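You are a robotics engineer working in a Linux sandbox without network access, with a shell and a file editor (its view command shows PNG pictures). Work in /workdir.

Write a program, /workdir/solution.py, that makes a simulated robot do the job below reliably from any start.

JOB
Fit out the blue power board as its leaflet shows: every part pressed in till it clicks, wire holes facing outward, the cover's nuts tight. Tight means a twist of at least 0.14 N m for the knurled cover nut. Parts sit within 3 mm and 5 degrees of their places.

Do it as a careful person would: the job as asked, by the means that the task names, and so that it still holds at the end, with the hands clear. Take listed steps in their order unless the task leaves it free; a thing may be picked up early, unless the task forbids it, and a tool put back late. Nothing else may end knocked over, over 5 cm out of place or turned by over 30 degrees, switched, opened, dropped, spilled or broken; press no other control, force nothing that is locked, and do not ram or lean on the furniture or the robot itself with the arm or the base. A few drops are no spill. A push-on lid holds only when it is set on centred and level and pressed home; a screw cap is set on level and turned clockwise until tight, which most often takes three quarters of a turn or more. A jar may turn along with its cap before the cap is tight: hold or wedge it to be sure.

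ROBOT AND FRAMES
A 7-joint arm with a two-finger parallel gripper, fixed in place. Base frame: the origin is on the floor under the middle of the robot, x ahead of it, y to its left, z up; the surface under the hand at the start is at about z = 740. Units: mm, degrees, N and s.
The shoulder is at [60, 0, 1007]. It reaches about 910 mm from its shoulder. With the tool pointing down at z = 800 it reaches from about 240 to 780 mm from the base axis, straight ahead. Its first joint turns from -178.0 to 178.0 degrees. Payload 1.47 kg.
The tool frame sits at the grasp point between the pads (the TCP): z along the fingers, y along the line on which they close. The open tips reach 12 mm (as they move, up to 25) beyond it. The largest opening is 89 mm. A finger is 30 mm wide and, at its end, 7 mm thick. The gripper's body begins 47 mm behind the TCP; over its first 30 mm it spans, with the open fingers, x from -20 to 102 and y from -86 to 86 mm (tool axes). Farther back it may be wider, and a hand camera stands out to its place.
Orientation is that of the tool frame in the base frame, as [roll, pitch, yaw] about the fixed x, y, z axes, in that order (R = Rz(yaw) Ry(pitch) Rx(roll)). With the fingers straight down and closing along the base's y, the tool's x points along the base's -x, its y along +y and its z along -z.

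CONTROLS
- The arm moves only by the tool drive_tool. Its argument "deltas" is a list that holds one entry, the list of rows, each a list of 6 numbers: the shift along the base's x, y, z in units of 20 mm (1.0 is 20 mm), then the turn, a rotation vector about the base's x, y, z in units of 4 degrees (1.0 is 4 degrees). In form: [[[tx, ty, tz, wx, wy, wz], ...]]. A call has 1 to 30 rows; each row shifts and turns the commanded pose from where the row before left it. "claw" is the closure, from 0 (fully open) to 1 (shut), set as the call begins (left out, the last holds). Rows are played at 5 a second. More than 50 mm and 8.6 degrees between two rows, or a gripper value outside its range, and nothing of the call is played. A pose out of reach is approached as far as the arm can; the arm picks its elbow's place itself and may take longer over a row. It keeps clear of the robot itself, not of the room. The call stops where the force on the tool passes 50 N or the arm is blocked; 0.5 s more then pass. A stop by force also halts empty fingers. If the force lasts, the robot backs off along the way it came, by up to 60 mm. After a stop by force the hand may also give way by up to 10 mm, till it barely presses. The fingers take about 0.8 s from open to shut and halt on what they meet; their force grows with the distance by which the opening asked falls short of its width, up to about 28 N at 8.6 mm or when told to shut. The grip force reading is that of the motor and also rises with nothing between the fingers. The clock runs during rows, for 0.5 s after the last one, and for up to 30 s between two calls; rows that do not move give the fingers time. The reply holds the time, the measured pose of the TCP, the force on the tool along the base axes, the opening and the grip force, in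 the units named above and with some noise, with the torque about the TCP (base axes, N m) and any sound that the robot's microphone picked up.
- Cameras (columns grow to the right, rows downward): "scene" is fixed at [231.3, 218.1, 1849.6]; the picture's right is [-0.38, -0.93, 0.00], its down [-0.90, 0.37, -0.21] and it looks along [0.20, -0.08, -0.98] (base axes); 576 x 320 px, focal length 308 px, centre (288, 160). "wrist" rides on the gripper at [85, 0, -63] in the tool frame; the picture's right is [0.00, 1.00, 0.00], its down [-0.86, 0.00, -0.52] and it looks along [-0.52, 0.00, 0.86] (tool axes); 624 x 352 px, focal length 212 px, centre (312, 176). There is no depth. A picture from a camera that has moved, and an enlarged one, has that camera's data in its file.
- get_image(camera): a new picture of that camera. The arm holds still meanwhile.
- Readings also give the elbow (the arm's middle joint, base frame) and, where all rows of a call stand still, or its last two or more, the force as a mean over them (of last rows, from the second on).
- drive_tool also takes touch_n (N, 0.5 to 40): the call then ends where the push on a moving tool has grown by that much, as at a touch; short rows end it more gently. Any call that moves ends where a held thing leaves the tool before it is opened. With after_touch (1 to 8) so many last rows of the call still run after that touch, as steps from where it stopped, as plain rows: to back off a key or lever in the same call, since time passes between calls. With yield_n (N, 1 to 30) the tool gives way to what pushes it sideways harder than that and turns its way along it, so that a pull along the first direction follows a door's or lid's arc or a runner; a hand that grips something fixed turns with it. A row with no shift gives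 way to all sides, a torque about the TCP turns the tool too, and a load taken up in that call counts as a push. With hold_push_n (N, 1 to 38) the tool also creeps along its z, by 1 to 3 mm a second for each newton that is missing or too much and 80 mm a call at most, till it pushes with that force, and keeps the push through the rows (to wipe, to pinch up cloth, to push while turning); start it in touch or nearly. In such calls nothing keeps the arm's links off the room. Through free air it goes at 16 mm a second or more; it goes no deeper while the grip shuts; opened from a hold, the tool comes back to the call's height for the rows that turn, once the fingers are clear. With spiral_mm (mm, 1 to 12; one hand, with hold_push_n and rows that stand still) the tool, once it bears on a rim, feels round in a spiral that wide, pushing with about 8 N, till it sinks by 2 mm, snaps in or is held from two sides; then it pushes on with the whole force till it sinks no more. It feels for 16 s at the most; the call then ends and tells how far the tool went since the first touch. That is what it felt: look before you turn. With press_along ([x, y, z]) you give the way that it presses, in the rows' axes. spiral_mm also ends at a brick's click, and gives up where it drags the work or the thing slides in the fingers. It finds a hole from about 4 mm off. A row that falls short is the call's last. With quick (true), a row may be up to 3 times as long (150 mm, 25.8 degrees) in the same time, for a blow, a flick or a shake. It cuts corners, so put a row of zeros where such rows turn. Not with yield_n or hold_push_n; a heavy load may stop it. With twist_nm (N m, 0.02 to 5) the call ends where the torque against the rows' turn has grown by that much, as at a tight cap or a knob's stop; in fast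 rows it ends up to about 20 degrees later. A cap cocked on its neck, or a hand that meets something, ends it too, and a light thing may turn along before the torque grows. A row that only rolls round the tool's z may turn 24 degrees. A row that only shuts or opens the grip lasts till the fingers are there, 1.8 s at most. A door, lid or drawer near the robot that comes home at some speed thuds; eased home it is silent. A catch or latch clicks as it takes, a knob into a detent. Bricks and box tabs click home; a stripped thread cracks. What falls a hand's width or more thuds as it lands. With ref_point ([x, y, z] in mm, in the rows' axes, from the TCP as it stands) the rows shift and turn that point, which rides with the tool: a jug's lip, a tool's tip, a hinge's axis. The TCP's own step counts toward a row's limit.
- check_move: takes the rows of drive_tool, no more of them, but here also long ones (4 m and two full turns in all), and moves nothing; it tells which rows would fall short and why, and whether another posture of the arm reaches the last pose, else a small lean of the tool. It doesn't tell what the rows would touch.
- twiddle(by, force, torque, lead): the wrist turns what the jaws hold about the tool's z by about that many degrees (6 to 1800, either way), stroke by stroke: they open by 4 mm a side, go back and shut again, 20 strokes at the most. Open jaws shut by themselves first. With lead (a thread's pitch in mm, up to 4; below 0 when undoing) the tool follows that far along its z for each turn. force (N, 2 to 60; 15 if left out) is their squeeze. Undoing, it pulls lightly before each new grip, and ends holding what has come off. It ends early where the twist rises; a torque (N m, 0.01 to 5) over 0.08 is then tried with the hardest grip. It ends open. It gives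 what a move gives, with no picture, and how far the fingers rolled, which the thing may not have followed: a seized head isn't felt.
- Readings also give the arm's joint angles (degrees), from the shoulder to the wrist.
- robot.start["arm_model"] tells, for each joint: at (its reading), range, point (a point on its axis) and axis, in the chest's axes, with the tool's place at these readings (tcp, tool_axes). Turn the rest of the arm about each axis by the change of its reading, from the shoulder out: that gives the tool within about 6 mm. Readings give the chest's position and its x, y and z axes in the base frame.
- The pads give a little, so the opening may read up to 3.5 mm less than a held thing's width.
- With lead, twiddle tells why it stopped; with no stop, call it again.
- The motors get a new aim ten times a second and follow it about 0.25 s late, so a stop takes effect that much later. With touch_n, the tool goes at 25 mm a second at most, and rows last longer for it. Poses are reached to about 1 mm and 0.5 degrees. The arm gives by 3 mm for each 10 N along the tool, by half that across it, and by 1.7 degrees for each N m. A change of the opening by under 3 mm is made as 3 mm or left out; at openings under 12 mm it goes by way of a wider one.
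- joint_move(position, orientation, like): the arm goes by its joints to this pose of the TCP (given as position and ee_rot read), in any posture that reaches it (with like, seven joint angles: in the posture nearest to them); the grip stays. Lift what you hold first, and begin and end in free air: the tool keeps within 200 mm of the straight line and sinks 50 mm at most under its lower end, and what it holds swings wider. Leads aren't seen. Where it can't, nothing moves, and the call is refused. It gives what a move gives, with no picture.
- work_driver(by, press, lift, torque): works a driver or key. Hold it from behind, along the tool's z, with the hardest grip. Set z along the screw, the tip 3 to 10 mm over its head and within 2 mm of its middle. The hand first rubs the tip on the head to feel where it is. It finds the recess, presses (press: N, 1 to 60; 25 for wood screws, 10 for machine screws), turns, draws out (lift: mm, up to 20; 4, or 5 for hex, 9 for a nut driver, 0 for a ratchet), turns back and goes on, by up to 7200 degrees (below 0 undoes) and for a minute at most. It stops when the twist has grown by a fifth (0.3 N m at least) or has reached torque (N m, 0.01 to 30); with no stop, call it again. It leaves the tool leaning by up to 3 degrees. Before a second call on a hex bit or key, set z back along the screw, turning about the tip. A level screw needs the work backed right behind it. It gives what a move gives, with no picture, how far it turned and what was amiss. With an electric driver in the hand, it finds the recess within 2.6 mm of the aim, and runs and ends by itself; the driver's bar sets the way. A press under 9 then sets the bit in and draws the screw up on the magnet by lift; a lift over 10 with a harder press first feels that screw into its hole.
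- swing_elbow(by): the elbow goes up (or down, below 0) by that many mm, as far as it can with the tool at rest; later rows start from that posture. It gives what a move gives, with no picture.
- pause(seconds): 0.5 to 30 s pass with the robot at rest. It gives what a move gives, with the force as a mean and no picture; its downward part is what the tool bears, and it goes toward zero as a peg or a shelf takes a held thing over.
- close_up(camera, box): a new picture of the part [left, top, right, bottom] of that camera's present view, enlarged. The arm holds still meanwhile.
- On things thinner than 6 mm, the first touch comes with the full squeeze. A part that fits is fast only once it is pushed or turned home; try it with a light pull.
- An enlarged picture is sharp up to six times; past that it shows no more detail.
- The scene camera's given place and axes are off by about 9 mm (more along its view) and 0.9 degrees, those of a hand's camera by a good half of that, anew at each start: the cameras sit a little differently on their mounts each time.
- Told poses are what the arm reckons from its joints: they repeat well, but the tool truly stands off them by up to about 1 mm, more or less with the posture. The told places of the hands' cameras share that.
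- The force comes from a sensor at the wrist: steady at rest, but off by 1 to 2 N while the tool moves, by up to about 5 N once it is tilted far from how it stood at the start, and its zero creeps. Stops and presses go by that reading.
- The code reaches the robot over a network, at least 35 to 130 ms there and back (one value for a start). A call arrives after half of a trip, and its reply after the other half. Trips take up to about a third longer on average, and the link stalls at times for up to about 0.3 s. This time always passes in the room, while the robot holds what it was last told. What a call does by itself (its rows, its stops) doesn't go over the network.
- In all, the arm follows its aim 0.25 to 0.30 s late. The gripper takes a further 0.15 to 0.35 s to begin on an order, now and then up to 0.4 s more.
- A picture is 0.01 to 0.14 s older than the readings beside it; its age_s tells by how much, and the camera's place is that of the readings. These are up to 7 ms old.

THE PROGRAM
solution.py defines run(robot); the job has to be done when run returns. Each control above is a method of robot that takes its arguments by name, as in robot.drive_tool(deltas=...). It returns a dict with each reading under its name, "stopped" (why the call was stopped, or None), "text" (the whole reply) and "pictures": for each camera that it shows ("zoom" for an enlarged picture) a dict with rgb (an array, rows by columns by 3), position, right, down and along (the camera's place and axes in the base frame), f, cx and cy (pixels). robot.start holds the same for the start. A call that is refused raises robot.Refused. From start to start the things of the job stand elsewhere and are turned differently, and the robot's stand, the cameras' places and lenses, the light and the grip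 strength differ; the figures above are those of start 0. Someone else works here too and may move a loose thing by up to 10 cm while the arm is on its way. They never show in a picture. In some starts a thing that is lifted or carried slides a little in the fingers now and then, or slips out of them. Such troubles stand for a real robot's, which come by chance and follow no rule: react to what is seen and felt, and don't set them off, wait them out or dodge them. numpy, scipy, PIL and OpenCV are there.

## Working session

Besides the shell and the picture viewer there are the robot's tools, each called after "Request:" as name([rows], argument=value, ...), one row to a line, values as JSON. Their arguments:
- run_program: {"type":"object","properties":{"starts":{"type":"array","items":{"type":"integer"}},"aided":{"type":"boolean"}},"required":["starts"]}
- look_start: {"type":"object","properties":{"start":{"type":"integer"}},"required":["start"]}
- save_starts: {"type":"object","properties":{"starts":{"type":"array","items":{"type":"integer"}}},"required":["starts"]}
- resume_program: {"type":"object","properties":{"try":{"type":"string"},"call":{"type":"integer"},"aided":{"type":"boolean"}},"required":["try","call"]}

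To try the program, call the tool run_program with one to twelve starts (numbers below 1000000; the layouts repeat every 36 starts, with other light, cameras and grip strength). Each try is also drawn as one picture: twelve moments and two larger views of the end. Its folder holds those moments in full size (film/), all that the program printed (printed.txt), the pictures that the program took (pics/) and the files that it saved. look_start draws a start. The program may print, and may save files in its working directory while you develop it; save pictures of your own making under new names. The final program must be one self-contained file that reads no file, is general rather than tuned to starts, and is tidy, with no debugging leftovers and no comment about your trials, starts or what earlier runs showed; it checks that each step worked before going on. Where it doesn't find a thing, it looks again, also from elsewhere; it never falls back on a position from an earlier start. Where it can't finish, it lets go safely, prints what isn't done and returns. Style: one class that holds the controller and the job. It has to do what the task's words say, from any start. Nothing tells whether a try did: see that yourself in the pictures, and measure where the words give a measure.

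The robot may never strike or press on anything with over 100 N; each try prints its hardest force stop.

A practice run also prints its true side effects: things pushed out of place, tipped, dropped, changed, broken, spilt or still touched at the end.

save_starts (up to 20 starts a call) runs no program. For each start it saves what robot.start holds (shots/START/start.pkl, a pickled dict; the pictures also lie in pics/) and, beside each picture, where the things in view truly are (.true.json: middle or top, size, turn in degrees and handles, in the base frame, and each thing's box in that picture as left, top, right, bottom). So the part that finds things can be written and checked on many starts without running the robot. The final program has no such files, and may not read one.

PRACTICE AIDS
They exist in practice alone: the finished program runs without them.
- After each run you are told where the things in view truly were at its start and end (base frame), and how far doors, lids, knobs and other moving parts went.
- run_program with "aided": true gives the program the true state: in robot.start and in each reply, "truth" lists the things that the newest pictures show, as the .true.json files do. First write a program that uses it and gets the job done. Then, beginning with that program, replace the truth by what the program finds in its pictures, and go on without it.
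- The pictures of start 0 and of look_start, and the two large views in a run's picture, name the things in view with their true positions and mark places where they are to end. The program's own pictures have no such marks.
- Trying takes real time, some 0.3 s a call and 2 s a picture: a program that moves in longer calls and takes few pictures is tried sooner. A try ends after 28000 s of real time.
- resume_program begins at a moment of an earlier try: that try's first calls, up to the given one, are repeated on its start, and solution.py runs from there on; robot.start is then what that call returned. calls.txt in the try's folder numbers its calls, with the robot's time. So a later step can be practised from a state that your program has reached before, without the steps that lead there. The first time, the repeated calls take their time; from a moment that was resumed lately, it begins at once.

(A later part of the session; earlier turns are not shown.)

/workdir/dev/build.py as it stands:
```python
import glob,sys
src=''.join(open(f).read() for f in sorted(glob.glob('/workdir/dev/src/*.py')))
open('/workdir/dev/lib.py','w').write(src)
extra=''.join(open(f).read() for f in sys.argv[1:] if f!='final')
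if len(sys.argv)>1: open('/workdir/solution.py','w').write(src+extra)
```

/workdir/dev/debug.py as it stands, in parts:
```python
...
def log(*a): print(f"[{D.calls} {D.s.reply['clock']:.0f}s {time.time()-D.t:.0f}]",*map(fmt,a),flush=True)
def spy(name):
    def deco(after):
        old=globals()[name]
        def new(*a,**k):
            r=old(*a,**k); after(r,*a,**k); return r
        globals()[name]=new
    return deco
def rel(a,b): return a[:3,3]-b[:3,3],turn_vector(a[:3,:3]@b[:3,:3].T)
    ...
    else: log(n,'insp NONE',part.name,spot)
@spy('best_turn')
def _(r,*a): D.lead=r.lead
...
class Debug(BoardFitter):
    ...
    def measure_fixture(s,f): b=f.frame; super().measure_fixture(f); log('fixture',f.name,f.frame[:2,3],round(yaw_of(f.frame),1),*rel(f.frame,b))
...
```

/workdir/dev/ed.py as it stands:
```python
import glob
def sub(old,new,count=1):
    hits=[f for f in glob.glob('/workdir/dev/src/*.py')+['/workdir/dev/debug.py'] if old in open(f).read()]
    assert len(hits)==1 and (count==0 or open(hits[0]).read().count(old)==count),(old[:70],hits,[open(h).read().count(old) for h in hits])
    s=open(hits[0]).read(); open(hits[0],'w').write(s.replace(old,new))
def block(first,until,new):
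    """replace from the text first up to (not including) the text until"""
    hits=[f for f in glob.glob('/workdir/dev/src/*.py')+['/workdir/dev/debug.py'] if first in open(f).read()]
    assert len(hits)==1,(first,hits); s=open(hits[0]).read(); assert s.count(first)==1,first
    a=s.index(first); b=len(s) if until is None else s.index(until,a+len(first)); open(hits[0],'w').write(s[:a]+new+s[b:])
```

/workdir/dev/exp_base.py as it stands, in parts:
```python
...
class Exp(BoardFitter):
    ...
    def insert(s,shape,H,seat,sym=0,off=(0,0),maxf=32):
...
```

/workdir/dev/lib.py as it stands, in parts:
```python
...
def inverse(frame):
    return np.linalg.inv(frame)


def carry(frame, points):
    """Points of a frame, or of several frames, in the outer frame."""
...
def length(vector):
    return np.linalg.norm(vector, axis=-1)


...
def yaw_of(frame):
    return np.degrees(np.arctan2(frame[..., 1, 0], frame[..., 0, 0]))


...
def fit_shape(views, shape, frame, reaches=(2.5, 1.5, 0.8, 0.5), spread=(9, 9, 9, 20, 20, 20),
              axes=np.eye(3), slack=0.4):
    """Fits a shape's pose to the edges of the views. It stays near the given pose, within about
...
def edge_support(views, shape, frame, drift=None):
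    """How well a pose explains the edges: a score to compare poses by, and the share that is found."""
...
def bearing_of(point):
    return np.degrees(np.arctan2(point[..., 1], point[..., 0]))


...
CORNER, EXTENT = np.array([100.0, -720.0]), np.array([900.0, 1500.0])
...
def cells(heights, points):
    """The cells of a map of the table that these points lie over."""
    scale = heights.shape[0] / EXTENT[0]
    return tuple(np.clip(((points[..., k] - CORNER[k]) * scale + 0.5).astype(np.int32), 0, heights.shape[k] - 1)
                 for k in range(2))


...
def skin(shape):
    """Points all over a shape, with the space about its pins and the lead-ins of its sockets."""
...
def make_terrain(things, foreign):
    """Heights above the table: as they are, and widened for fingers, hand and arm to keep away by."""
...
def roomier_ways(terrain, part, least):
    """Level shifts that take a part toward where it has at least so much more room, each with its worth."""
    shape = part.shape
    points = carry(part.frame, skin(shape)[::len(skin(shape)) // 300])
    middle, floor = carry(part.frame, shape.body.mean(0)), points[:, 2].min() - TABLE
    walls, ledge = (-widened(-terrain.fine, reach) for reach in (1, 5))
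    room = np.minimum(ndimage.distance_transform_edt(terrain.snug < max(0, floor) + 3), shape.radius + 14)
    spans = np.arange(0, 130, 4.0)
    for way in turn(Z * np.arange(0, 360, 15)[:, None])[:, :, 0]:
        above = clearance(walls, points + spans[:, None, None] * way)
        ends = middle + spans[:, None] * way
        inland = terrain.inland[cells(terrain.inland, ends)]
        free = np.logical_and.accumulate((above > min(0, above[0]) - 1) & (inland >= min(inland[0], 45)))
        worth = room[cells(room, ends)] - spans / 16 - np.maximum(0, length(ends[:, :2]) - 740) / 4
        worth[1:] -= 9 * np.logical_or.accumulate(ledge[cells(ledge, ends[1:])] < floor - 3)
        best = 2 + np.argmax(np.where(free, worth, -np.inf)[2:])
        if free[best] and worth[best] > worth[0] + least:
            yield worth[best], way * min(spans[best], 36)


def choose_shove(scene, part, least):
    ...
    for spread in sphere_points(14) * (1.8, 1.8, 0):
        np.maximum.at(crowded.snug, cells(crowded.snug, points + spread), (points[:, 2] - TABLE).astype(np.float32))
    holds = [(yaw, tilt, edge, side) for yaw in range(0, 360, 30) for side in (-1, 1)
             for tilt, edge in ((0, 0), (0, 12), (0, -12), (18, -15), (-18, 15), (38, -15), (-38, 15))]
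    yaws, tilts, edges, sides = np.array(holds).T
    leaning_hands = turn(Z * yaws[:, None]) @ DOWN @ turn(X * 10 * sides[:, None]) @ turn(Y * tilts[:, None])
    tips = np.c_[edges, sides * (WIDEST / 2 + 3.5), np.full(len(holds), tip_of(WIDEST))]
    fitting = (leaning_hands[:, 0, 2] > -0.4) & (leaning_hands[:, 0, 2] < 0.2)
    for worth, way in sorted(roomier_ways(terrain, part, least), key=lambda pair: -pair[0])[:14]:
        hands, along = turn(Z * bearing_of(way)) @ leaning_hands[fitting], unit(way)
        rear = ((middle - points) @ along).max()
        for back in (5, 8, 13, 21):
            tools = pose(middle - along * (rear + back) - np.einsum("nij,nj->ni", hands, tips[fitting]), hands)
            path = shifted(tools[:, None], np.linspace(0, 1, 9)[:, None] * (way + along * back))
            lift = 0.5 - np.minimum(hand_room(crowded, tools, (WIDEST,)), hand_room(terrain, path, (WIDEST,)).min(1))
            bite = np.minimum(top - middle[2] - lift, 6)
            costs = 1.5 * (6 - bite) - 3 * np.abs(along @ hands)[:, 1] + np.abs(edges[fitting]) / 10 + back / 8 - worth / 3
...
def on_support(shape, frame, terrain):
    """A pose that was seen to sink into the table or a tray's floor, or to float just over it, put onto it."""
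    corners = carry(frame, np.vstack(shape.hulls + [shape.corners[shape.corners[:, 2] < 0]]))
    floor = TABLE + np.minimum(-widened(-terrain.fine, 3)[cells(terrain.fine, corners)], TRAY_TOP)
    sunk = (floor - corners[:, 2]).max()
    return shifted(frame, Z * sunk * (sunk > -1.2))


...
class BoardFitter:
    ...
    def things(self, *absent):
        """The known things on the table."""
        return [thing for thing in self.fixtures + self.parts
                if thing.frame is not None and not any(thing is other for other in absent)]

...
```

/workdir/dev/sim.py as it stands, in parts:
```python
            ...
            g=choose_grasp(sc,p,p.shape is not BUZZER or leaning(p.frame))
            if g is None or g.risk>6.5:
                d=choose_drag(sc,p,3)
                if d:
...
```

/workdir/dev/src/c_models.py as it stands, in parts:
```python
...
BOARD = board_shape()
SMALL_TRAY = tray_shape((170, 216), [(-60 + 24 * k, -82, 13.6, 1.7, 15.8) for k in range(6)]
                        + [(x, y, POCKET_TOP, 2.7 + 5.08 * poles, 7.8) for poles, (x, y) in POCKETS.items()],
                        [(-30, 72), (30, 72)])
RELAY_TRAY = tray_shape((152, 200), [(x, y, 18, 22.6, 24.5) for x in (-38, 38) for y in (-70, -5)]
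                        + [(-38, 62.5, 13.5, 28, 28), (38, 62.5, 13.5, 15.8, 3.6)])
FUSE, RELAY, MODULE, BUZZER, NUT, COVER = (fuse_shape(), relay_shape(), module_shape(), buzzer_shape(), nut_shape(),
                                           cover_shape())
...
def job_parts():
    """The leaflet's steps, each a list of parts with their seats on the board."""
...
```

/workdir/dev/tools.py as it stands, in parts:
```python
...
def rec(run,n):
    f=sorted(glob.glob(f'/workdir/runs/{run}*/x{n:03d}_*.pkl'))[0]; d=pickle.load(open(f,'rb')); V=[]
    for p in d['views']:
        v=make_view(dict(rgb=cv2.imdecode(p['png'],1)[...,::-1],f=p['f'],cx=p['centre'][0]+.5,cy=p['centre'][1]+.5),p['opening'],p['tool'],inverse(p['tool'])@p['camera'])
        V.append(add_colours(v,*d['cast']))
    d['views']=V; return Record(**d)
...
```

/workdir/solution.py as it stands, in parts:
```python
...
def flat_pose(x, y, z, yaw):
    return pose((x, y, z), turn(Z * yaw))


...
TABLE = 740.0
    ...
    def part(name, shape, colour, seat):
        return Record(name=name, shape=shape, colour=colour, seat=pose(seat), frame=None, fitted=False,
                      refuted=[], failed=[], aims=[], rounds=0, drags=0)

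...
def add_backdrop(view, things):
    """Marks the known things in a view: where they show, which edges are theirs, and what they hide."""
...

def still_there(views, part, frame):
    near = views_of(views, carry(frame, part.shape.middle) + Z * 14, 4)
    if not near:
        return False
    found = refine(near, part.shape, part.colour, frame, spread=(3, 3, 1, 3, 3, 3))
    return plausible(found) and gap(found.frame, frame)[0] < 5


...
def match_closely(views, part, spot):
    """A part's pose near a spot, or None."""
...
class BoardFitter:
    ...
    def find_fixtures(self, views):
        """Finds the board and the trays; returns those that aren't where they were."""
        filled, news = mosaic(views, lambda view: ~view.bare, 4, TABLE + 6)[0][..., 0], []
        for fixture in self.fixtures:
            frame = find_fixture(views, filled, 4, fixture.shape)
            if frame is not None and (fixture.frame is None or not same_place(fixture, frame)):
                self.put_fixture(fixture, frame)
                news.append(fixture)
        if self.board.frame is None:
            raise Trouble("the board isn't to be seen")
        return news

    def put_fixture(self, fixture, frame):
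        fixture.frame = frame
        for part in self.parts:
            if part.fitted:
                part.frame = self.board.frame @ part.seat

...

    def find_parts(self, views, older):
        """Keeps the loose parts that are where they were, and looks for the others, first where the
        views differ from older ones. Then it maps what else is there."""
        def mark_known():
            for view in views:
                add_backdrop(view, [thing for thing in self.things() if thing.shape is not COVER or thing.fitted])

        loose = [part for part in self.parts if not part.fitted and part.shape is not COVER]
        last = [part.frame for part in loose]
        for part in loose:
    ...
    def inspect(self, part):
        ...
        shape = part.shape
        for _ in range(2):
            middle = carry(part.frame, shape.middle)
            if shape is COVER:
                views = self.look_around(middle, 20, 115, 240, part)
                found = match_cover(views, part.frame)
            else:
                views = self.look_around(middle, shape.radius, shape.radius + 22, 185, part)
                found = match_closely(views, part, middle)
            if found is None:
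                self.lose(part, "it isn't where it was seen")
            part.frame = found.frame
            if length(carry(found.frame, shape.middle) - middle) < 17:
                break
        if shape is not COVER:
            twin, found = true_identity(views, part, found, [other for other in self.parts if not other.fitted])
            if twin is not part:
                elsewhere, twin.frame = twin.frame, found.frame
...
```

View /tmp/a.png

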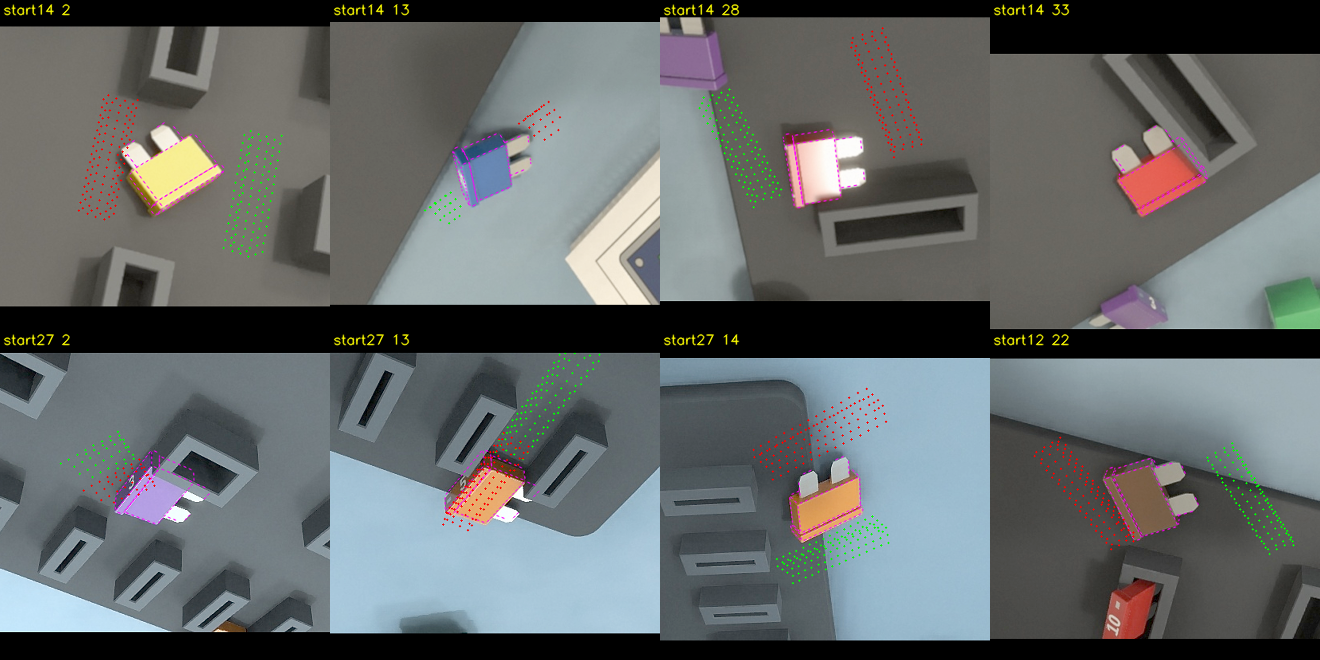

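```bash
cd /workdir/dev; cat > /tmp/e.py <<'E'
import sys; sys.path.insert(0,'/workdir/dev')
from ed import *
sub('''    walls, ledge = (-widened''','''    points[:, :2] += 0.22 * (middle - points)[:, :2]
    walls, ledge = (-widened''')
sub('''key=lambda pair: -pair[0])[:14]:''','''key=lambda pair: -pair[0]):
        if len(choices) > 400:
            break''')
E
python3 /tmp/e.py; python3 build.py; python3 t.py | cut -c1-250
```

```text
023_start14 2 ('L', np.float64(5.3)) (array([32.,  0.,  0.]), array([37.,  0.,  0.]), np.float64(10.0), array([0.  , 0.98, 0.17]), np.float64(6.5)) 0.9
023_start14 13 ('L', np.float64(3.6)) (array([19.32,  5.18,  0.  ]), array([21.25,  5.69,  0.  ]), np.float64(10.0), array([0.  , 0.98, 0.17]), np.float64(6.5)) 0.7
023_start14 28 ('L', np.float64(7.9)) (array([  9.32, -34.77,   0.  ]), array([  9.84, -36.71,   0.  ]), np.float64(10.0), array([0.  , 0.98, 0.17]), np.float64(6.5)) 1.4
023_start14 33 ('L', np.float64(14.6)) None 12.9
023_start27 2 None (array([-4.  , -6.93,  0.  ]), array([-5.  , -8.66,  0.  ]), np.float64(21.0), array([0.05, 0.98, 0.17]), np.float64(6.7589477893438925)) 3.2
023_start27 13 ('L', np.float64(10.2)) (array([-24.,   0.,   0.]), array([-29.,   0.,   0.]), np.float64(10.0), array([-1.,  0.,  0.]), np.float64(6.5)) 3.0
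023_start27 14 ('L', np.float64(10.1)) (array([-18.  , -31.18,   0.  ]), array([-19.  , -32.91,   0.  ]), np.float64(21.0), array([0.05, 0.98, 0.17]), np.float64(6.5)) 2.4
023_start12 22 ('L', np.float64(6.8)) (array([30.91,  8.28,  0.  ]), array([40.57, 10.87,  0.  ]), np.float64(10.0), array([-0.5 ,  0.85,  0.15]), np.float64(6.5)) 0.6
```

View /tmp/a.png

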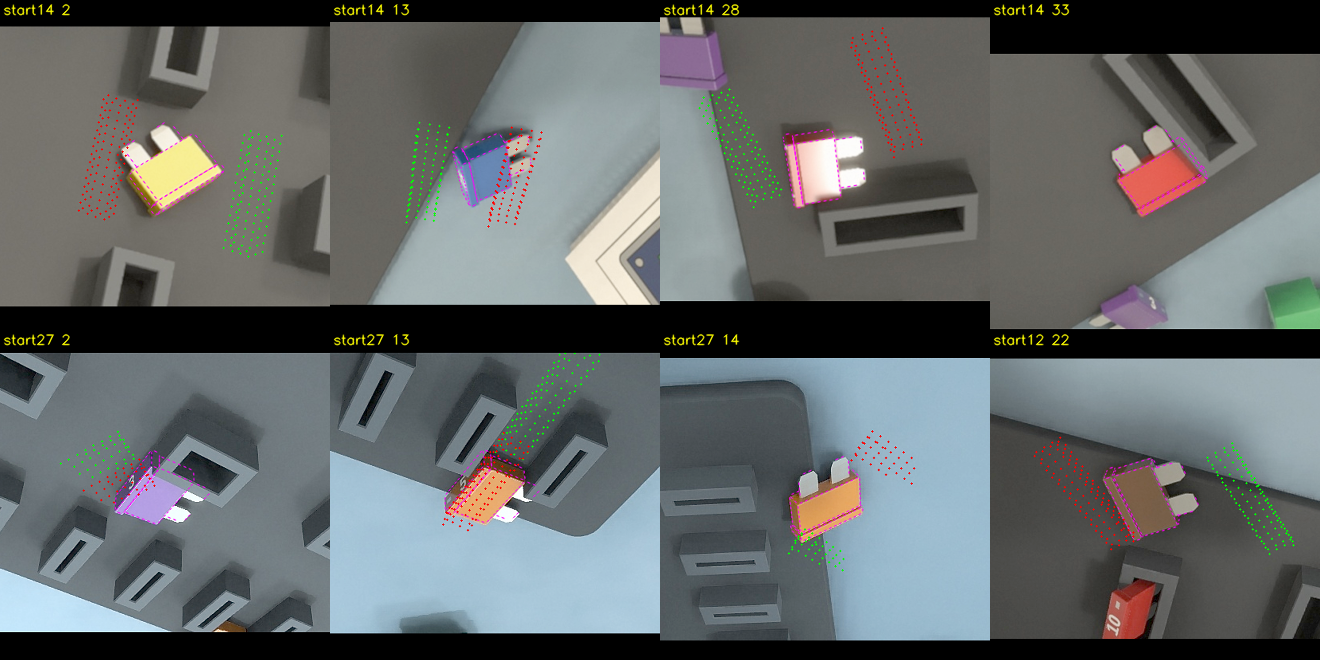

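```bash
cd /workdir/dev; cat > q.py <<'E'
from p import *
d=rec('023_start14',33); parts={p.name:p for s in job_parts() for p in s}
F=[Record(shape=sh,frame=d.things[k],colour=None) for k,sh in {'board':BOARD,'small tray':SMALL_TRAY,'relay tray':RELAY_TRAY}.items()]
for k,p in parts.items(): p.frame=d.things.get(k)
p=parts[d.name]; T=make_terrain(F+[q for q in parts.values() if q is not p and q.frame is not None],np.zeros((EXTENT/4).astype(int),np.float32))
T.inland[:]=200
p.frame=on_support(FUSE,d.got,T)
print(p.frame, yaw_of(F[1].frame))
for w in roomier_ways(T,p,-12): print(w[0].round(1),bearing_of(w[1]).round(),length(w[1]))
m=cells(T.fine,p.frame[:3,3]); A=T.fine[m[0]-100:m[0]+100,m[1]-100:m[1]+100].copy(); P=carry(p.frame,skin(FUSE)); c=cells(T.fine,P); A[c[0]-m[0]+100,c[1]-m[1]+100]=30
cv2.imwrite('/tmp/a.png',cv2.resize((A*8).clip(0,255).astype(np.uint8),None,fx=3,fy=3,interpolation=0))
E
python3 q.py
```

```text
[[   0.      1.      0.07  605.95]
 [  -0.03   -0.07    1.   -105.53]
 [   1.     -0.01    0.03  748.57]
 [   0.      0.      0.      1.  ]] -89.98659627222882
23.5 0.0 36.0
20.8 15.0 19.999999999999996
18.6 30.0 20.0
17.5 45.0 20.0
18.3 60.0 24.000000000000004
17.4 75.0 24.000000000000004
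15.8 90.0 24.0
14.5 105.0 24.000000000000004
15.2 120.0 27.999999999999996
13.3 135.0 32.0
8.2 150.0 32.0
8.0 165.0 32.0
11.0 180.0 32.0
12.8 -165.0 35.99999999999999
12.5 -150.0 36.0
12.6 -135.0 36.0
15.2 -120.0 36.0
18.2 -105.0 36.0
16.7 -90.0 36.0
24.0 -75.0 36.00000000000001
24.2 -60.0 36.0
22.7 -45.0 36.0
22.8 -30.0 28.0
24.5 -15.0 23.999999999999996
```

View /tmp/a.png

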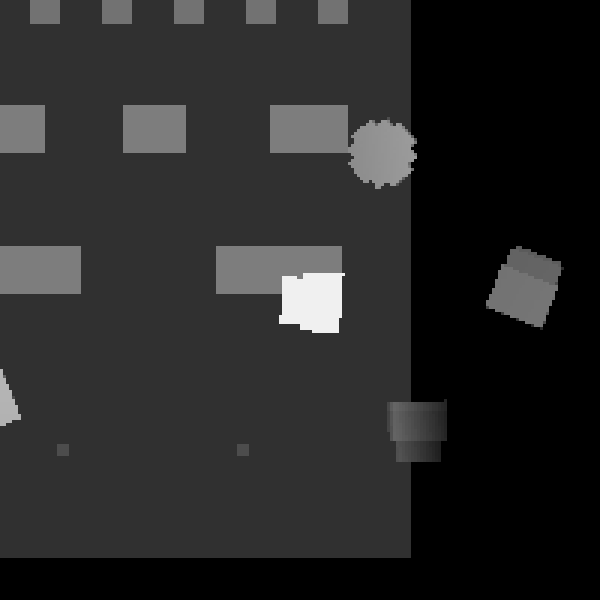

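```bash
cd /workdir/dev; grep -n "def likely_shifts" -B1 -A16 lib.py; grep -n "def edge_support" -A16 lib.py;  grep -n "def fit_fixture" -A16 lib.py; cat > q.py <<'E'
from p import *
parts={p.name:p for s in job_parts() for p in s}
for f in sorted(glob.glob('/workdir/runs/023*/x*_insp.pkl')+glob.glob('/workdir/runs/020_start[23]*/x*_insp.pkl')):
    run=f.split('/')[-2]; n=int(f.split('/')[-1][1:4]); d=rec(run,n)
    if d.got is None: continue
    for k,sh in (('small tray',SMALL_TRAY),('relay tray',RELAY_TRAY)):
        fr=d.things.get(k)
        if fr is None or not (np.abs(carry(inverse(fr),d.got[:3,3])[:2])<np.array(sh.size)/2+25).all(): continue
        for v in d.views: v.screens=[(d.got,parts[d.name].shape.boxes)]+[(d.things[q],parts[q].shape.boxes) for q in parts if q!=d.name and d.things.get(q) is not None and q!='cover']
        t=time.time(); s0=edge_support(d.views,sh,fr)
        g,dr=fit_shape(d.views,sh,fr,(2.5,1.6,1,.7,.5),(2,2,.4,.2,.2,1.5))
        s1=edge_support(d.views,sh,g,dr); off=carry(g@inverse(fr),d.got[:3,3])-d.got[:3,3]
        print(run[:12],n,k[:5],np.round(s0,2),np.round(s1,2),off,round(time.time()-t,2))
E
python3 q.py | cut -c1-120
```

```text
1043-
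1044:def likely_shifts(views, shape, frame, radius, count):
1045-    """Tries all level shifts of a pose up to radius, and returns the poses that meet the most edges."""
1046-    line = np.linspace(-radius, radius, 29)
1047-    shifts, total = np.stack(np.meshgrid(line, line, [0.0], indexing="ij"), -1).reshape(-1, 3), 0
1048-    for view in views:
1049-        index, points, _ = seen_edges(shape, carry(inverse(frame), view.camera[:3, 3]))
1050-        points = carry(frame, points)
1051-        good = np.flatnonzero(in_sight(view, points))
1052-        good = good[::len(good) // 400 + 1]
1053-        pixels, depth = project(view, points[good] + shifts[:, None])
1054-        way = unit(project(view, points[good] + shape.tangent[index[good]] @ frame[:3, :3].T)[0] - project(view, points[good])[0])
1055-        ridge, direction = ridges(view)
1056-        blur = max(0.7, 0.5 * (line[1] - line[0]) * view.f / np.median(depth)) if len(good) else 1
1057-        field = np.dstack([ridge * np.cos(direction), ridge * np.sin(direction)])
1058-        field = sample(cv2.GaussianBlur(field, (0, 0), blur), pixels)
1059-        total = total + np.sum(field * np.c_[way[:, 1] ** 2 - way[:, 0] ** 2, -2 * way[:, 0] * way[:, 1]], (1, 2))
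1060-    total = total.reshape(len(line), -1)
767:def edge_support(views, shape, frame, drift=None):
768-    """How well a pose explains the edges: a score to compare poses by, and the share that is found."""
769-    score, hit, whole = 0.0, 0.0, 1e-6
770-    for k, view in enumerate(views):
771-        found = find_edges(view, shape, frame if drift is None else shifted(frame, drift[k]), 0.7)
772-        match = found.strength * np.exp(-(found.offset / np.maximum(0.45, 1.2 * found.pixel)) ** 2)
773-        worth = edge_worth(shape, found.index, found.contour)
774-        hit, whole = hit + worth @ match, whole + worth.sum()
775-        if view.screens:
776-            match = np.where(sample(view.explained, project(view, found.points)[0]), np.minimum(match, 0.45), match)
777-        score += worth @ (match - 0.3)
778-    return score / len(views), hit / whole
779-
780-
781-def silhouette(view, hulls, frame):
782-    mask = np.zeros(view.bare.shape, np.uint8)
783-    for hull in hulls:
1065:def fit_fixture(views, shape, frame, radius=14, spread=FLAT):
1066-    """Fits the board or a tray near a pose: the best pose, and the share of its edges that show."""
1067-    fits = [fit_shape(views, shape, start, (2, 1.5, 1.2, 1, 0.7, 0.5), spread, slack=0.7)
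1068-            for start in [frame, *likely_shifts(views, shape, frame, radius, 4)]]
1069-    frame, drift = max(fits, key=lambda fit: edge_support(views, shape, *fit)[0])
1070-    return frame, edge_support(views, shape, frame, drift)[1]
1071-
1072-
1073-def find_fixture(views, filled, cell, shape):
1074-    """The pose of the board or of a tray, or None; filled is the map of what isn't bare table."""
1075-    best, least = None, 0.3
1076-    for contrast, guess in rectangles(filled, cell, shape.size, 4):
1077-        near = views_of(views, guess[:3, 3], 4, -30)
1078-        for yaw in (0, 180) * bool(near and contrast > 0.6):
1079-            rough, _ = fit_shape(near, shape.plate, guess @ flat_pose(0, 0, 0, yaw), (8, 6, 4, 3, 2), FLAT)
1080-            frame, share = fit_fixture(near, shape, rough, 10)
1081-            if share > least:
020_start27 2 small [191.27   0.61] [331.58   0.83] [ 0.2  -0.29 -0.08] 0.07
020_start27 6 small [100.8    0.51] [241.69   0.79] [-0.06 -0.4   0.04] 0.07
020_start27 14 small [209.01   0.66] [310.02   0.84] [ 0.13  0.12 -0.37] 0.06
020_start27 28 small [-0.42  0.3 ] [179.66   0.81] [ 1.27 -0.03 -0.43] 0.06
020_start27 39 small [147.92   0.56] [306.     0.84] [ 0.62 -0.04 -0.4 ] 0.06
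020_start27 53 small [85.72  0.52] [209.14   0.85] [ 0.66 -0.33 -0.32] 0.06
020_start27 55 small [-50.31   0.18] [34.12  0.38] [ 0.91  0.36 -0.32] 0.06
020_start27 85 small [-57.75   0.13] [-35.95   0.19] [-0.16 -0.6  -0.27] 0.05
020_start27 90 small [-81.43   0.09] [-2.91  0.29] [-1.07 -0.4   0.02] 0.06
020_start27 98 small [-66.77   0.11] [-51.25   0.15] [ 0.22 -0.55 -0.21] 0.05
020_start27 100 small [-67.69   0.1 ] [-47.24   0.16] [ 0.33 -0.26 -0.34] 0.06
020_start27 124 small [-70.75   0.09] [17.18  0.35] [-1.15 -0.12  0.13] 0.06
020_start27 129 small [-49.     0.14] [14.99  0.35] [-1.77 -0.64 -0.4 ] 0.06
020_start27 137 small [-113.2    0.1] [-64.29   0.18] [-0.94 -0.09 -0.09] 0.06
020_start27 139 small [-73.62   0.12] [-9.98  0.28] [-0.93 -0.56 -0.1 ] 0.06
020_start27 151 small [-58.1   0.1] [-51.1    0.13] [-0.25 -0.43 -0.09] 0.05
020_start27 156 small [-67.62   0.12] [-59.44   0.14] [ 0.22 -0.03 -0.37] 0.06
020_start27 160 small [-22.93   0.16] [-13.28   0.22] [0.13 0.45 0.  ] 0.05
020_start27 168 small [-73.62   0.1 ] [39.44  0.41] [-1.07 -0.42 -0.05] 0.06
020_start27 171 small [-46.52   0.15] [-6.72  0.28] [-0.65 -0.38 -0.03] 0.05
020_start27 177 small [-69.47   0.1 ] [-57.97   0.13] [-0.36 -0.39 -0.04] 0.06
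020_start27 189 small [-77.84   0.09] [45.87  0.42] [-1.2  -0.48  0.09] 0.05
020_start27 191 small [-42.14   0.17] [-12.62   0.26] [-0.71 -0.55 -0.29] 0.05
020_start27 205 small [-66.48   0.09] [-45.23   0.16] [-0.35 -0.55 -0.07] 0.05
020_start27 207 small [-63.09   0.1 ] [-50.47   0.14] [-0.42 -0.52 -0.12] 0.05
020_start27 209 small [-66.58   0.07] [-49.46   0.12] [-0.52 -0.8  -0.34] 0.05
020_start27 229 small [-34.44   0.16] [-15.78   0.24] [-0.82 -0.04  0.17] 0.05
020_start27 303 small [-10.83   0.23] [14.63  0.39] [0.83 1.   0.34] 0.04
020_start28 14 small [-43.52   0.22] [283.05   0.81] [ 1.06  0.48 -0.64] 0.07
020_start28 16 small [-59.28   0.17] [122.71   0.57] [-0.41  0.89 -0.41] 0.06
020_start28 25 small [-26.11   0.25] [220.39   0.72] [-0.54  0.82 -0.34] 0.06
020_start28 35 small [24.57  0.35] [274.99   0.81] [-0.71  0.51 -0.79] 0.06
020_start28 42 small [-16.77   0.22] [97.41  0.76] [-1.32  0.59 -0.72] 0.05
020_start28 44 small [22.25  0.4 ] [51.61  0.52] [-0.13 -0.31 -0.27] 0.05
020_start28 50 small [31.83  0.36] [284.49   0.81] [-0.9   0.49 -0.74] 0.06
020_start28 56 small [-14.12   0.27] [145.41   0.61] [-0.6   0.01 -0.7 ] 0.06
020_start28 68 small [-26.21   0.25] [185.9    0.63] [-0.74  0.42 -0.44] 0.07
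020_start28 75 small [19.63  0.35] [153.88   0.72] [-0.96  0.31 -0.18] 0.05
020_start28 83 small [-20.16   0.26] [144.     0.56] [-0.15  0.59 -0.39] 0.06
020_start28 91 small [-69.89   0.17] [100.93   0.48] [ 0.69  0.75 -0.34] 0.06
020_start28 93 small [17.68  0.34] [114.43   0.53] [ 0.31  0.02 -0.28] 0.06
020_start28 108 small [-56.72   0.2 ] [139.91   0.55] [-0.49  0.94 -0.48] 0.07
020_start28 114 small [3.83 0.32] [74.29  0.7 ] [ 0.21  0.54 -0.49] 0.05
020_start28 122 small [-51.99   0.21] [136.38   0.54] [-0.4   0.72 -0.36] 0.06
020_start28 155 small [25.54  0.48] [57.03  0.7 ] [ 0.17 -0.01  0.09] 0.04
020_start28 275 relay [-40.49   0.22] [124.43   0.54] [-1.08  0.04  0.01] 0.05
020_start28 348 relay [41.42  0.37] [255.39   0.71] [-0.52  0.57 -0.26] 0.06
020_start28 381 relay [-41.79   0.24] [222.27   0.62] [-0.85 -0.68 -0.19] 0.06
020_start28 503 relay [10.41  0.34] [55.54  0.52] [-0.31 -0.19 -0.05] 0.05
020_start28 587 small [16.08  0.47] [40.69  0.73] [-0.78 -0.44  0.13] 0.04
020_start28 716 small [-7.86  0.26] [18.81  0.39] [ 0.38 -0.23 -0.24] 0.04
020_start3 6 small [71.25  0.45] [236.9    0.79] [ 0.31 -0.26 -0.72] 0.06
020_start3 12 small [17.76  0.48] [48.94  0.78] [ 0.2  -0.6  -0.04] 0.04
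020_start3 24 small [74.49  0.45] [244.13   0.79] [ 0.63 -0.11 -0.57] 0.06
020_start3 26 small [88.95  0.5 ] [233.64   0.82] [ 0.48  0.03 -0.67] 0.06
020_start3 34 small [63.28  0.44] [245.61   0.82] [ 0.85  0.03 -0.42] 0.06
020_start3 42 small [133.82   0.58] [241.97   0.79] [ 0.36  0.04 -0.6 ] 0.06
020_start3 52 small [-3.27  0.29] [176.13   0.79] [ 0.83 -0.41 -0.25] 0.05
020_start3 54 small [67.85  0.49] [197.71   0.85] [ 0.28 -0.21 -0.52] 0.05
020_start3 56 small [26.16  0.38] [179.32   0.84] [ 0.11 -0.37 -0.77] 0.05
020_start3 64 small [-32.57   0.21] [196.47   0.83] [ 1.01 -0.6  -0.25] 0.05
020_start3 66 small [23.12  0.36] [221.31   0.87] [ 0.51  0.01 -0.62] 0.05
020_start3 91 small [81.68  0.47] [237.87   0.78] [ 0.55  0.09 -0.5 ] 0.06
020_start3 100 small [98.88  0.57] [209.9    0.86] [ 0.03 -0.15 -0.6 ] 0.05
020_start3 111 small [50.75  0.4 ] [231.96   0.76] [ 0.45  0.07 -0.65] 0.06
020_start3 120 small [33.78  0.4 ] [168.55   0.81] [ 0.07 -0.73 -0.58] 0.05
020_start3 275 small [31.31  0.52] [82.1   0.88] [ 0.13 -0.05  0.19] 0.04
023_start12 22 small [133.46   0.75] [147.39   0.81] [-0.06  0.05 -0.21] 0.05
023_start12 23 small [46.15  0.48] [110.71   0.72] [ 0.59 -0.21  0.  ] 0.05
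023_start12 37 small [150.99   0.68] [213.8    0.83] [ 0.14 -0.21 -0.2 ] 0.05
023_start14 2 small [-1.25  0.3 ] [150.76   0.87] [ 0.47  0.06 -0.98] 0.05
023_start14 3 small [56.42  0.51] [121.07   0.75] [ 0.05 -0.45 -0.26] 0.05
023_start14 4 small [35.85  0.42] [160.69   0.84] [-0.22 -0.48 -1.03] 0.05
023_start14 13 small [-3.39  0.28] [58.38  0.65] [-0.29 -1.22  0.05] 0.04
023_start14 14 small [-12.03   0.22] [23.68  0.45] [-0.45  0.24 -0.3 ] 0.04
023_start14 28 small [10.17  0.34] [143.02   0.83] [-0.82 -0.4  -0.28] 0.05
023_start14 29 small [43.06  0.46] [127.7    0.78] [-0.25 -0.35 -0.34] 0.05
023_start14 30 small [54.91  0.48] [162.42   0.83] [-0.43 -0.25 -0.29] 0.05
023_start14 31 small [18.56  0.36] [140.27   0.78] [-0.35 -0.7  -0.13] 0.05
023_start14 33 small [-39.42   0.16] [-38.28   0.17] [ 0.21 -0.21 -0.05] 0.05
023_start14 34 small [48.35  0.46] [129.41   0.74] [-0.13  0.53 -0.29] 0.05
023_start14 35 small [90.46  0.61] [133.88   0.76] [-0.31 -0.07 -0.15] 0.05
023_start27 2 small [206.23   0.6 ] [373.58   0.85] [0.2  0.07 0.21] 0.06
023_start27 3 small [121.29   0.47] [358.15   0.81] [-0.44 -0.58  0.13] 0.07
023_start27 4 small [130.89   0.5 ] [363.33   0.85] [0.46 0.38 0.29] 0.06
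023_start27 13 small [15.39  0.33] [227.33   0.76] [0.15 0.19 0.43] 0.06
023_start27 14 small [39.82  0.42] [119.02   0.66] [-0.31 -0.3   0.11] 0.05
023_start27 15 small [-11.18   0.26] [164.29   0.83] [-0.39 -1.07 -0.33] 0.05
023_start27 16 small [77.44  0.58] [118.52   0.74] [0.16 0.25 0.17] 0.05
023_start27 17 small [-17.66   0.26] [150.02   0.7 ] [ 0.94  0.43 -0.12] 0.05
023_start27 36 small [53.54  0.42] [248.35   0.85] [0.06 0.66 0.16] 0.06
023_start3 8 small [-2.81  0.28] [44.04  0.63] [-0.5  -0.78 -0.16] 0.04
023_start3 10 small [13.97  0.4 ] [53.34  0.66] [-0.35 -0.72 -0.39] 0.04
023_start3 20 small [2.08 0.3 ] [224.77   0.73] [-0.26 -0.82 -0.52] 0.06
023_start3 30 small [14.06  0.34] [213.87   0.84] [-0.78 -1.01 -0.17] 0.06
```

```bash
cd /workdir/dev; cat src/d_view.py; grep -n "def add_backdrop" -A32 lib.py
```

```text
# ---------------------------------------------------------------- pictures and edge fitting

def camera_pose(picture):
    axes = Rotation.from_matrix(np.c_[picture["right"], picture["down"], picture["along"]])
    return pose(picture["position"], axes.as_matrix())


def make_view(picture, opening, tool, mount):
    """A picture of the hand camera, with the tool's pose and the camera's true place on the tool."""
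    rgb = np.asarray(picture["rgb"], np.uint8)
    soft = cv2.GaussianBlur(rgb.astype(np.float32), (0, 0), 0.9)
    level = cv2.GaussianBlur(soft.mean(2), (0, 0), 2.0)[..., None] + 25
    dx = cv2.Sobel(soft, cv2.CV_32F, 1, 0, scale=1 / 8) / level
    dy = cv2.Sobel(soft, cv2.CV_32F, 0, 1, scale=1 / 8) / level
    grain = max(0.002, float(np.percentile(length(dx[::3, ::3]), 35)))
    return Record(rgb=rgb, soft=soft, dx=dx, dy=dy, grain=grain, tool=tool, camera=tool @ mount,
                  opening=opening, f=float(picture["f"]), size=np.array(rgb.shape[1::-1]),
                  centre=np.array([picture["cx"], picture["cy"]]) - 0.5, screens=[])


def project(view, points):
    """Pixels and depths of points of the base frame."""
    local = (points - view.camera[:3, 3]) @ view.camera[:3, :3]
    depth = np.maximum(local[..., 2], 1.0)
    return local[..., :2] / depth[..., None] * view.f + view.centre, depth


def rays(view, pixels):
    local = (np.asarray(pixels, float) - view.centre) / view.f
    return unit(np.concatenate([local, np.ones(local.shape[:-1] + (1,))], -1)) @ view.camera[:3, :3].T


def on_level(view, pixels, z):
    """Where the rays of these pixels meet the level z."""
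    ray, eye = rays(view, pixels), view.camera[:3, 3]
    return eye + ray * ((z - eye[2]) / np.minimum(ray[..., 2], -1e-3))[..., None]


def sample(image, pixels):
    pixels = np.asarray(pixels, np.float32)
    flat = pixels.reshape(1, -1, 2) if pixels.ndim != 3 else pixels
    if not flat.size:
        return np.zeros(pixels.shape[:-1] + image.shape[2:], image.dtype)
    out = cv2.remap(image, flat[..., 0], flat[..., 1], cv2.INTER_LINEAR, borderMode=cv2.BORDER_REPLICATE)
    return out.reshape(pixels.shape[:-1] + image.shape[2:])


def in_sight(view, points, margin=3, hand=True):
    """Which points are in the picture and neither behind the hand nor behind a known thing."""
    pixels, depth = project(view, points)
    good = (depth > 20) & ((pixels > margin) & (pixels < view.size - 1 - margin)).all(-1)
    screens = view.screens + [(view.tool, hand_boxes(round(view.opening, 1)))] * hand
    for frame, boxes in screens:
        back = inverse(frame)
        good[good] = ~hidden(carry(back, points[good]), carry(back, view.camera[:3, 3]), boxes)
    return good


def find_edges(view, shape, frame, reach, hand=True):
    """Looks up to reach mm to both sides of each edge sample for the edge in the picture."""
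    eye = view.camera[:3, 3]
    index, points, contour = seen_edges(shape, carry(inverse(frame), eye))
    points = carry(frame, points)
    good = in_sight(view, points, hand=hand)
    index, points, contour = index[good], points[good], contour[good]
    across = unit(np.cross(points - eye, shape.tangent[index] @ frame[:3, :3].T))
    found = Record(index=index, points=points, across=across, contour=contour,
                   offset=np.zeros(len(index)), strength=np.zeros(len(index)), pixel=np.ones(len(index)))
    if not len(index):
        return found
    pixels, _ = project(view, points)
    normal = unit((across @ view.camera[:3, :3])[:, :2])
    scale = np.sum((project(view, points + 0.1 * across)[0] - pixels) * normal, 1) / 0.1
    half = int(np.ceil(max(2.0, reach * np.median(scale)))) + 1
    steps = np.arange(-half, half + 1)
    line = pixels[:, None] + steps[:, None] * normal[:, None]
    dx, dy = sample(view.dx, line), sample(view.dy, line)
    nx, ny = normal[:, 0, None, None], normal[:, 1, None, None]
    power = length(dx * nx + dy * ny)
    clean = np.maximum(power - 1.5 * length(dx * ny - dy * nx) - 1.5 * view.grain, 0)[:, 1:-1]
    peak = (power[:, 1:-1] >= power[:, :-2]) & (power[:, 1:-1] > power[:, 2:])
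    strength = peak * clean / (clean + 0.012)
    best = np.argmax(strength * np.exp(-(steps[1:-1] / (0.8 * half)) ** 2), 1)
    row = np.arange(len(best))
    a, b, c = power[row, best], power[row, best + 1], power[row, best + 2]
    fine = np.clip(0.5 * (a - c) / np.minimum(a - 2 * b + c, -1e-9), -0.5, 0.5)
    found.offset, found.strength, found.pixel = (steps[best + 1] + fine) / scale, strength[row, best], 1 / scale
    return found


def edge_weights(found, shape, reach):
    width = np.maximum(0.35 * reach, 0.6 * found.pixel)
    return (found.strength * shape.span[found.index] / (1 + (found.offset / width) ** 2) ** 2
            / (found.pixel ** 2 + 0.1 ** 2) * 0.1)


def levers(found, about):
    """How each edge sample moves across itself with a shift (mm) and a turn (degrees)."""
    return np.c_[found.across, np.radians(np.cross(found.points - about, found.across))]


def moved(frame, change):
    return pose(frame[:3, 3] + change[:3], turn(change[3:6]) @ frame[:3, :3])


def fit_shape(views, shape, frame, reaches=(2.5, 1.5, 0.8, 0.5), spread=(9, 9, 9, 20, 20, 20),
              axes=np.eye(3), slack=0.4):
    """Fits a shape's pose to the edges of the views. It stays near the given pose, within about
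    spread (mm, degrees, along axes); each view may be off by slack mm, as the arm is."""
    first, count = frame, len(views)
    both = np.kron(np.eye(2), axes)
    prior = np.zeros((6 + 3 * count,) * 2)
    prior[:6, :6] = both @ np.diag(1 / np.square(np.asarray(spread, float))) @ both.T
    prior[6:, 6:] = np.eye(3 * count) / (slack if count > 1 else 0.001) ** 2
    drift = np.zeros((count, 3))
    for reach in reaches:
        away = np.r_[frame[:3, 3] - first[:3, 3], turn_vector(frame[:3, :3] @ first[:3, :3].T), drift.ravel()]
        matrix, vector = prior.copy(), -prior @ away
        for k, view in enumerate(views):
            found = find_edges(view, shape, shifted(frame, drift[k]), reach)
            rows = np.zeros((len(found.index), len(vector)))
            rows[:, :6], rows[:, 6 + 3 * k:9 + 3 * k] = levers(found, frame[:3, 3]), found.across
            weighted = rows.T * edge_weights(found, shape, reach)
            matrix += weighted @ rows
            vector += weighted @ found.offset
        change = np.linalg.solve(matrix, vector)
        frame, drift = moved(frame, change), drift + change[6:].reshape(-1, 3)
    return frame, drift


def fit_mount(views, mount):
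    """The camera's true place on the tool, from pictures of the fingers at different openings."""
    shapes = [finger_shape(view.opening) for view in views]
    tries = np.mgrid[-10:10.1, -10:10.1, -22:22.1:2].reshape(3, -1).T @ mount[:3, :3].T
    score = 0
    for view, shape in zip(views, shapes):
        view.camera = view.tool @ mount
        power = np.minimum(np.hypot(length(view.dx), length(view.dy)), 0.08)
        dark = cv2.erode(view.soft.max(2), np.ones((5, 5), np.uint8)) < 90
        pixels = project(view, carry(view.tool, shape.points - tries[:, None]))[0]
        score = score + sample(cv2.GaussianBlur(power * dark, (0, 0), 2.0), pixels).mean(1)
    mount = shifted(mount, tries[np.argmax(score)])
    for reach in (2.0, 1.5, 1.0, 0.7, 0.5, 0.4, 0.3):
        matrix, vector, strength = np.diag([0.1] * 3 + [1.0] * 3), np.zeros(6), []
        for view, shape in zip(views, shapes):
            view.camera = view.tool @ mount
            found = find_edges(view, shape, view.tool, reach, hand=False)
            rows = -levers(found, view.camera[:3, 3]) @ np.kron(np.eye(2), view.tool[:3, :3])
            weighted = rows.T * edge_weights(found, shape, reach)
            matrix, vector = matrix + weighted @ rows, vector + weighted @ found.offset
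            strength += list(found.strength * (np.abs(found.offset) < 0.15))
        mount = moved(mount, np.linalg.solve(matrix, vector))
    return mount, np.mean(strength)


629:def add_backdrop(view, things):
630-    """Marks the known things in a view: where they show, which edges are theirs, and what they hide."""
631-    view.likeness, view.screens = {}, []
632-    view.backdrop[:], view.explained[:] = 0, 0
633-    for thing in things:
634-        shape, frame = thing.shape, thing.frame
635-        middle, depth = project(view, frame[:3, 3])
636-        if (np.abs(middle - view.centre) > view.size / 2 + view.f / depth * np.abs(shape.boxes).max() * 1.5).any():
637-            continue
638-        view.screens.append((frame, shape.boxes))
639-        for k, box in enumerate(shape.boxes):
640-            paint(view.backdrop, view, carry(frame, box_corners(box + [[-0.7], [0.7]])),
641-                  tone_of(shape.colours.get(k) if shape is BOARD else thing.colour))
642-        index, points, _ = seen_edges(shape, carry(inverse(frame), view.camera[:3, 3]))
643-        half = shape.tangent[index] * shape.span[index, None] / 2
644-        pixels, depths = project(view, carry(frame, np.stack([points - half, points + half], 1).reshape(-1, 3)))
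645-        lines = np.round(pixels).astype(np.int32).reshape(-1, 2, 2)[(depths.reshape(-1, 2) > 20).all(1)]
646-        cv2.polylines(view.explained, list(lines), False, 1, int(round(min(12, 1 + 1.4 * view.f / depth))))
647-    return view
648-
649-
650-def likeness(view, colour):
651-    """How well each pixel fits a colour: 0 to 1, and a half where the backdrop has that colour too."""
652-    if colour not in view.likeness:
653-        wanted = np.array(PALETTE[colour][:2], np.float32)
654-        strength = length(wanted)
655-        if strength > 0.1:
656-            nearest = np.clip(view.chroma @ wanted / strength ** 2, 0.5, 1.35 if strength < 0.6 else 1.8)
657-            width = 0.08 + 0.1 * strength * np.maximum(nearest, 1)
658-            like = 1 / (1 + (length(view.chroma - nearest[..., None] * wanted) / width) ** 4)
659-            like *= np.clip(length(view.tinge) / 0.12 - 0.8, 0, 1)
660-        else:
661-            like = 1 / (1 + (length(view.chroma) / 0.16) ** 4) * ~view.bare
```

```bash
cd /workdir/dev; cat > /tmp/e.py <<'E'
import sys; sys.path.insert(0,'/workdir/dev')
from ed import *
sub('''        for fixture in self.fixtures:
            if fixture.frame is not None and (np.abs(carry(inverse(fixture.frame), part.frame[:3, 3])[:2])
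                                              < np.array(fixture.shape.size) / 2 + 30).all():
                self.measure_fixture(fixture)
''','')
sub('''                found = match_closely(views, part, middle)
''','''                self.check_fixtures(views, middle, shape.radius + 6)
                found = match_closely([add_backdrop(view, self.things(part)) for view in views], part, middle)
''')
sub('''    def find_parts(self, views, older):
        """Keeps''','''    def check_fixtures(self, views, point, reach):
        """Brings the poses of the board and the trays near a point up to date; they may have been nudged."""
        for fixture in self.fixtures:
            if fixture.frame is not None and over(fixture, point, reach):
                frame = match_nearby([add_backdrop(view, self.things(fixture)) for view in views], fixture)
                if frame is None:
                    self.measure_fixture(fixture)
                else:
                    self.put_fixture(fixture, frame)

    def find_parts(self, views, older):
        """Keeps''')
sub('''def still_there(''','''def over(fixture, point, reach):
    """Whether a point lies over the board or a tray, or within reach of it."""
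    return (np.abs(carry(inverse(fixture.frame), point)[:2]) < np.array(fixture.shape.size) / 2 + reach).all()


def match_nearby(views, fixture):
    """The pose of the board or a tray from close views of a bit of it; None if it has moved far."""
    frame, drift = fit_shape(views, fixture.shape, fixture.frame, (2.5, 1.6, 1, 0.7, 0.5), (2, 2, 0.4, 0.2, 0.2, 0.7))
    if edge_support(views, fixture.shape, frame, drift)[1] < 0.43:
        return None
    return flat_pose(*frame[:2, 3], TABLE, yaw_of(frame))


def still_there(''')
sub('''@spy('best_turn')''','''@spy('match_nearby')
def _(r,views,fx): log('  near',fx.name,*(['NONE'] if r is None else rel(r,fx.frame)))
@spy('best_turn')''')
E
python3 /tmp/e.py; python3 build.py; sed -i 's/choose_drag/choose_shove/; s/g.risk>6.5/g.risk>8/g' sim.py; cat > exp5.py <<'E'
CAP=4200
E
python3 build.py debug.py exp5.py; python3 -c "import ast;ast.parse(open('/workdir/solution.py').read())"; python3 -m pyflakes /workdir/solution.py | head
```

```text
python3.13: No module named pyflakes
```

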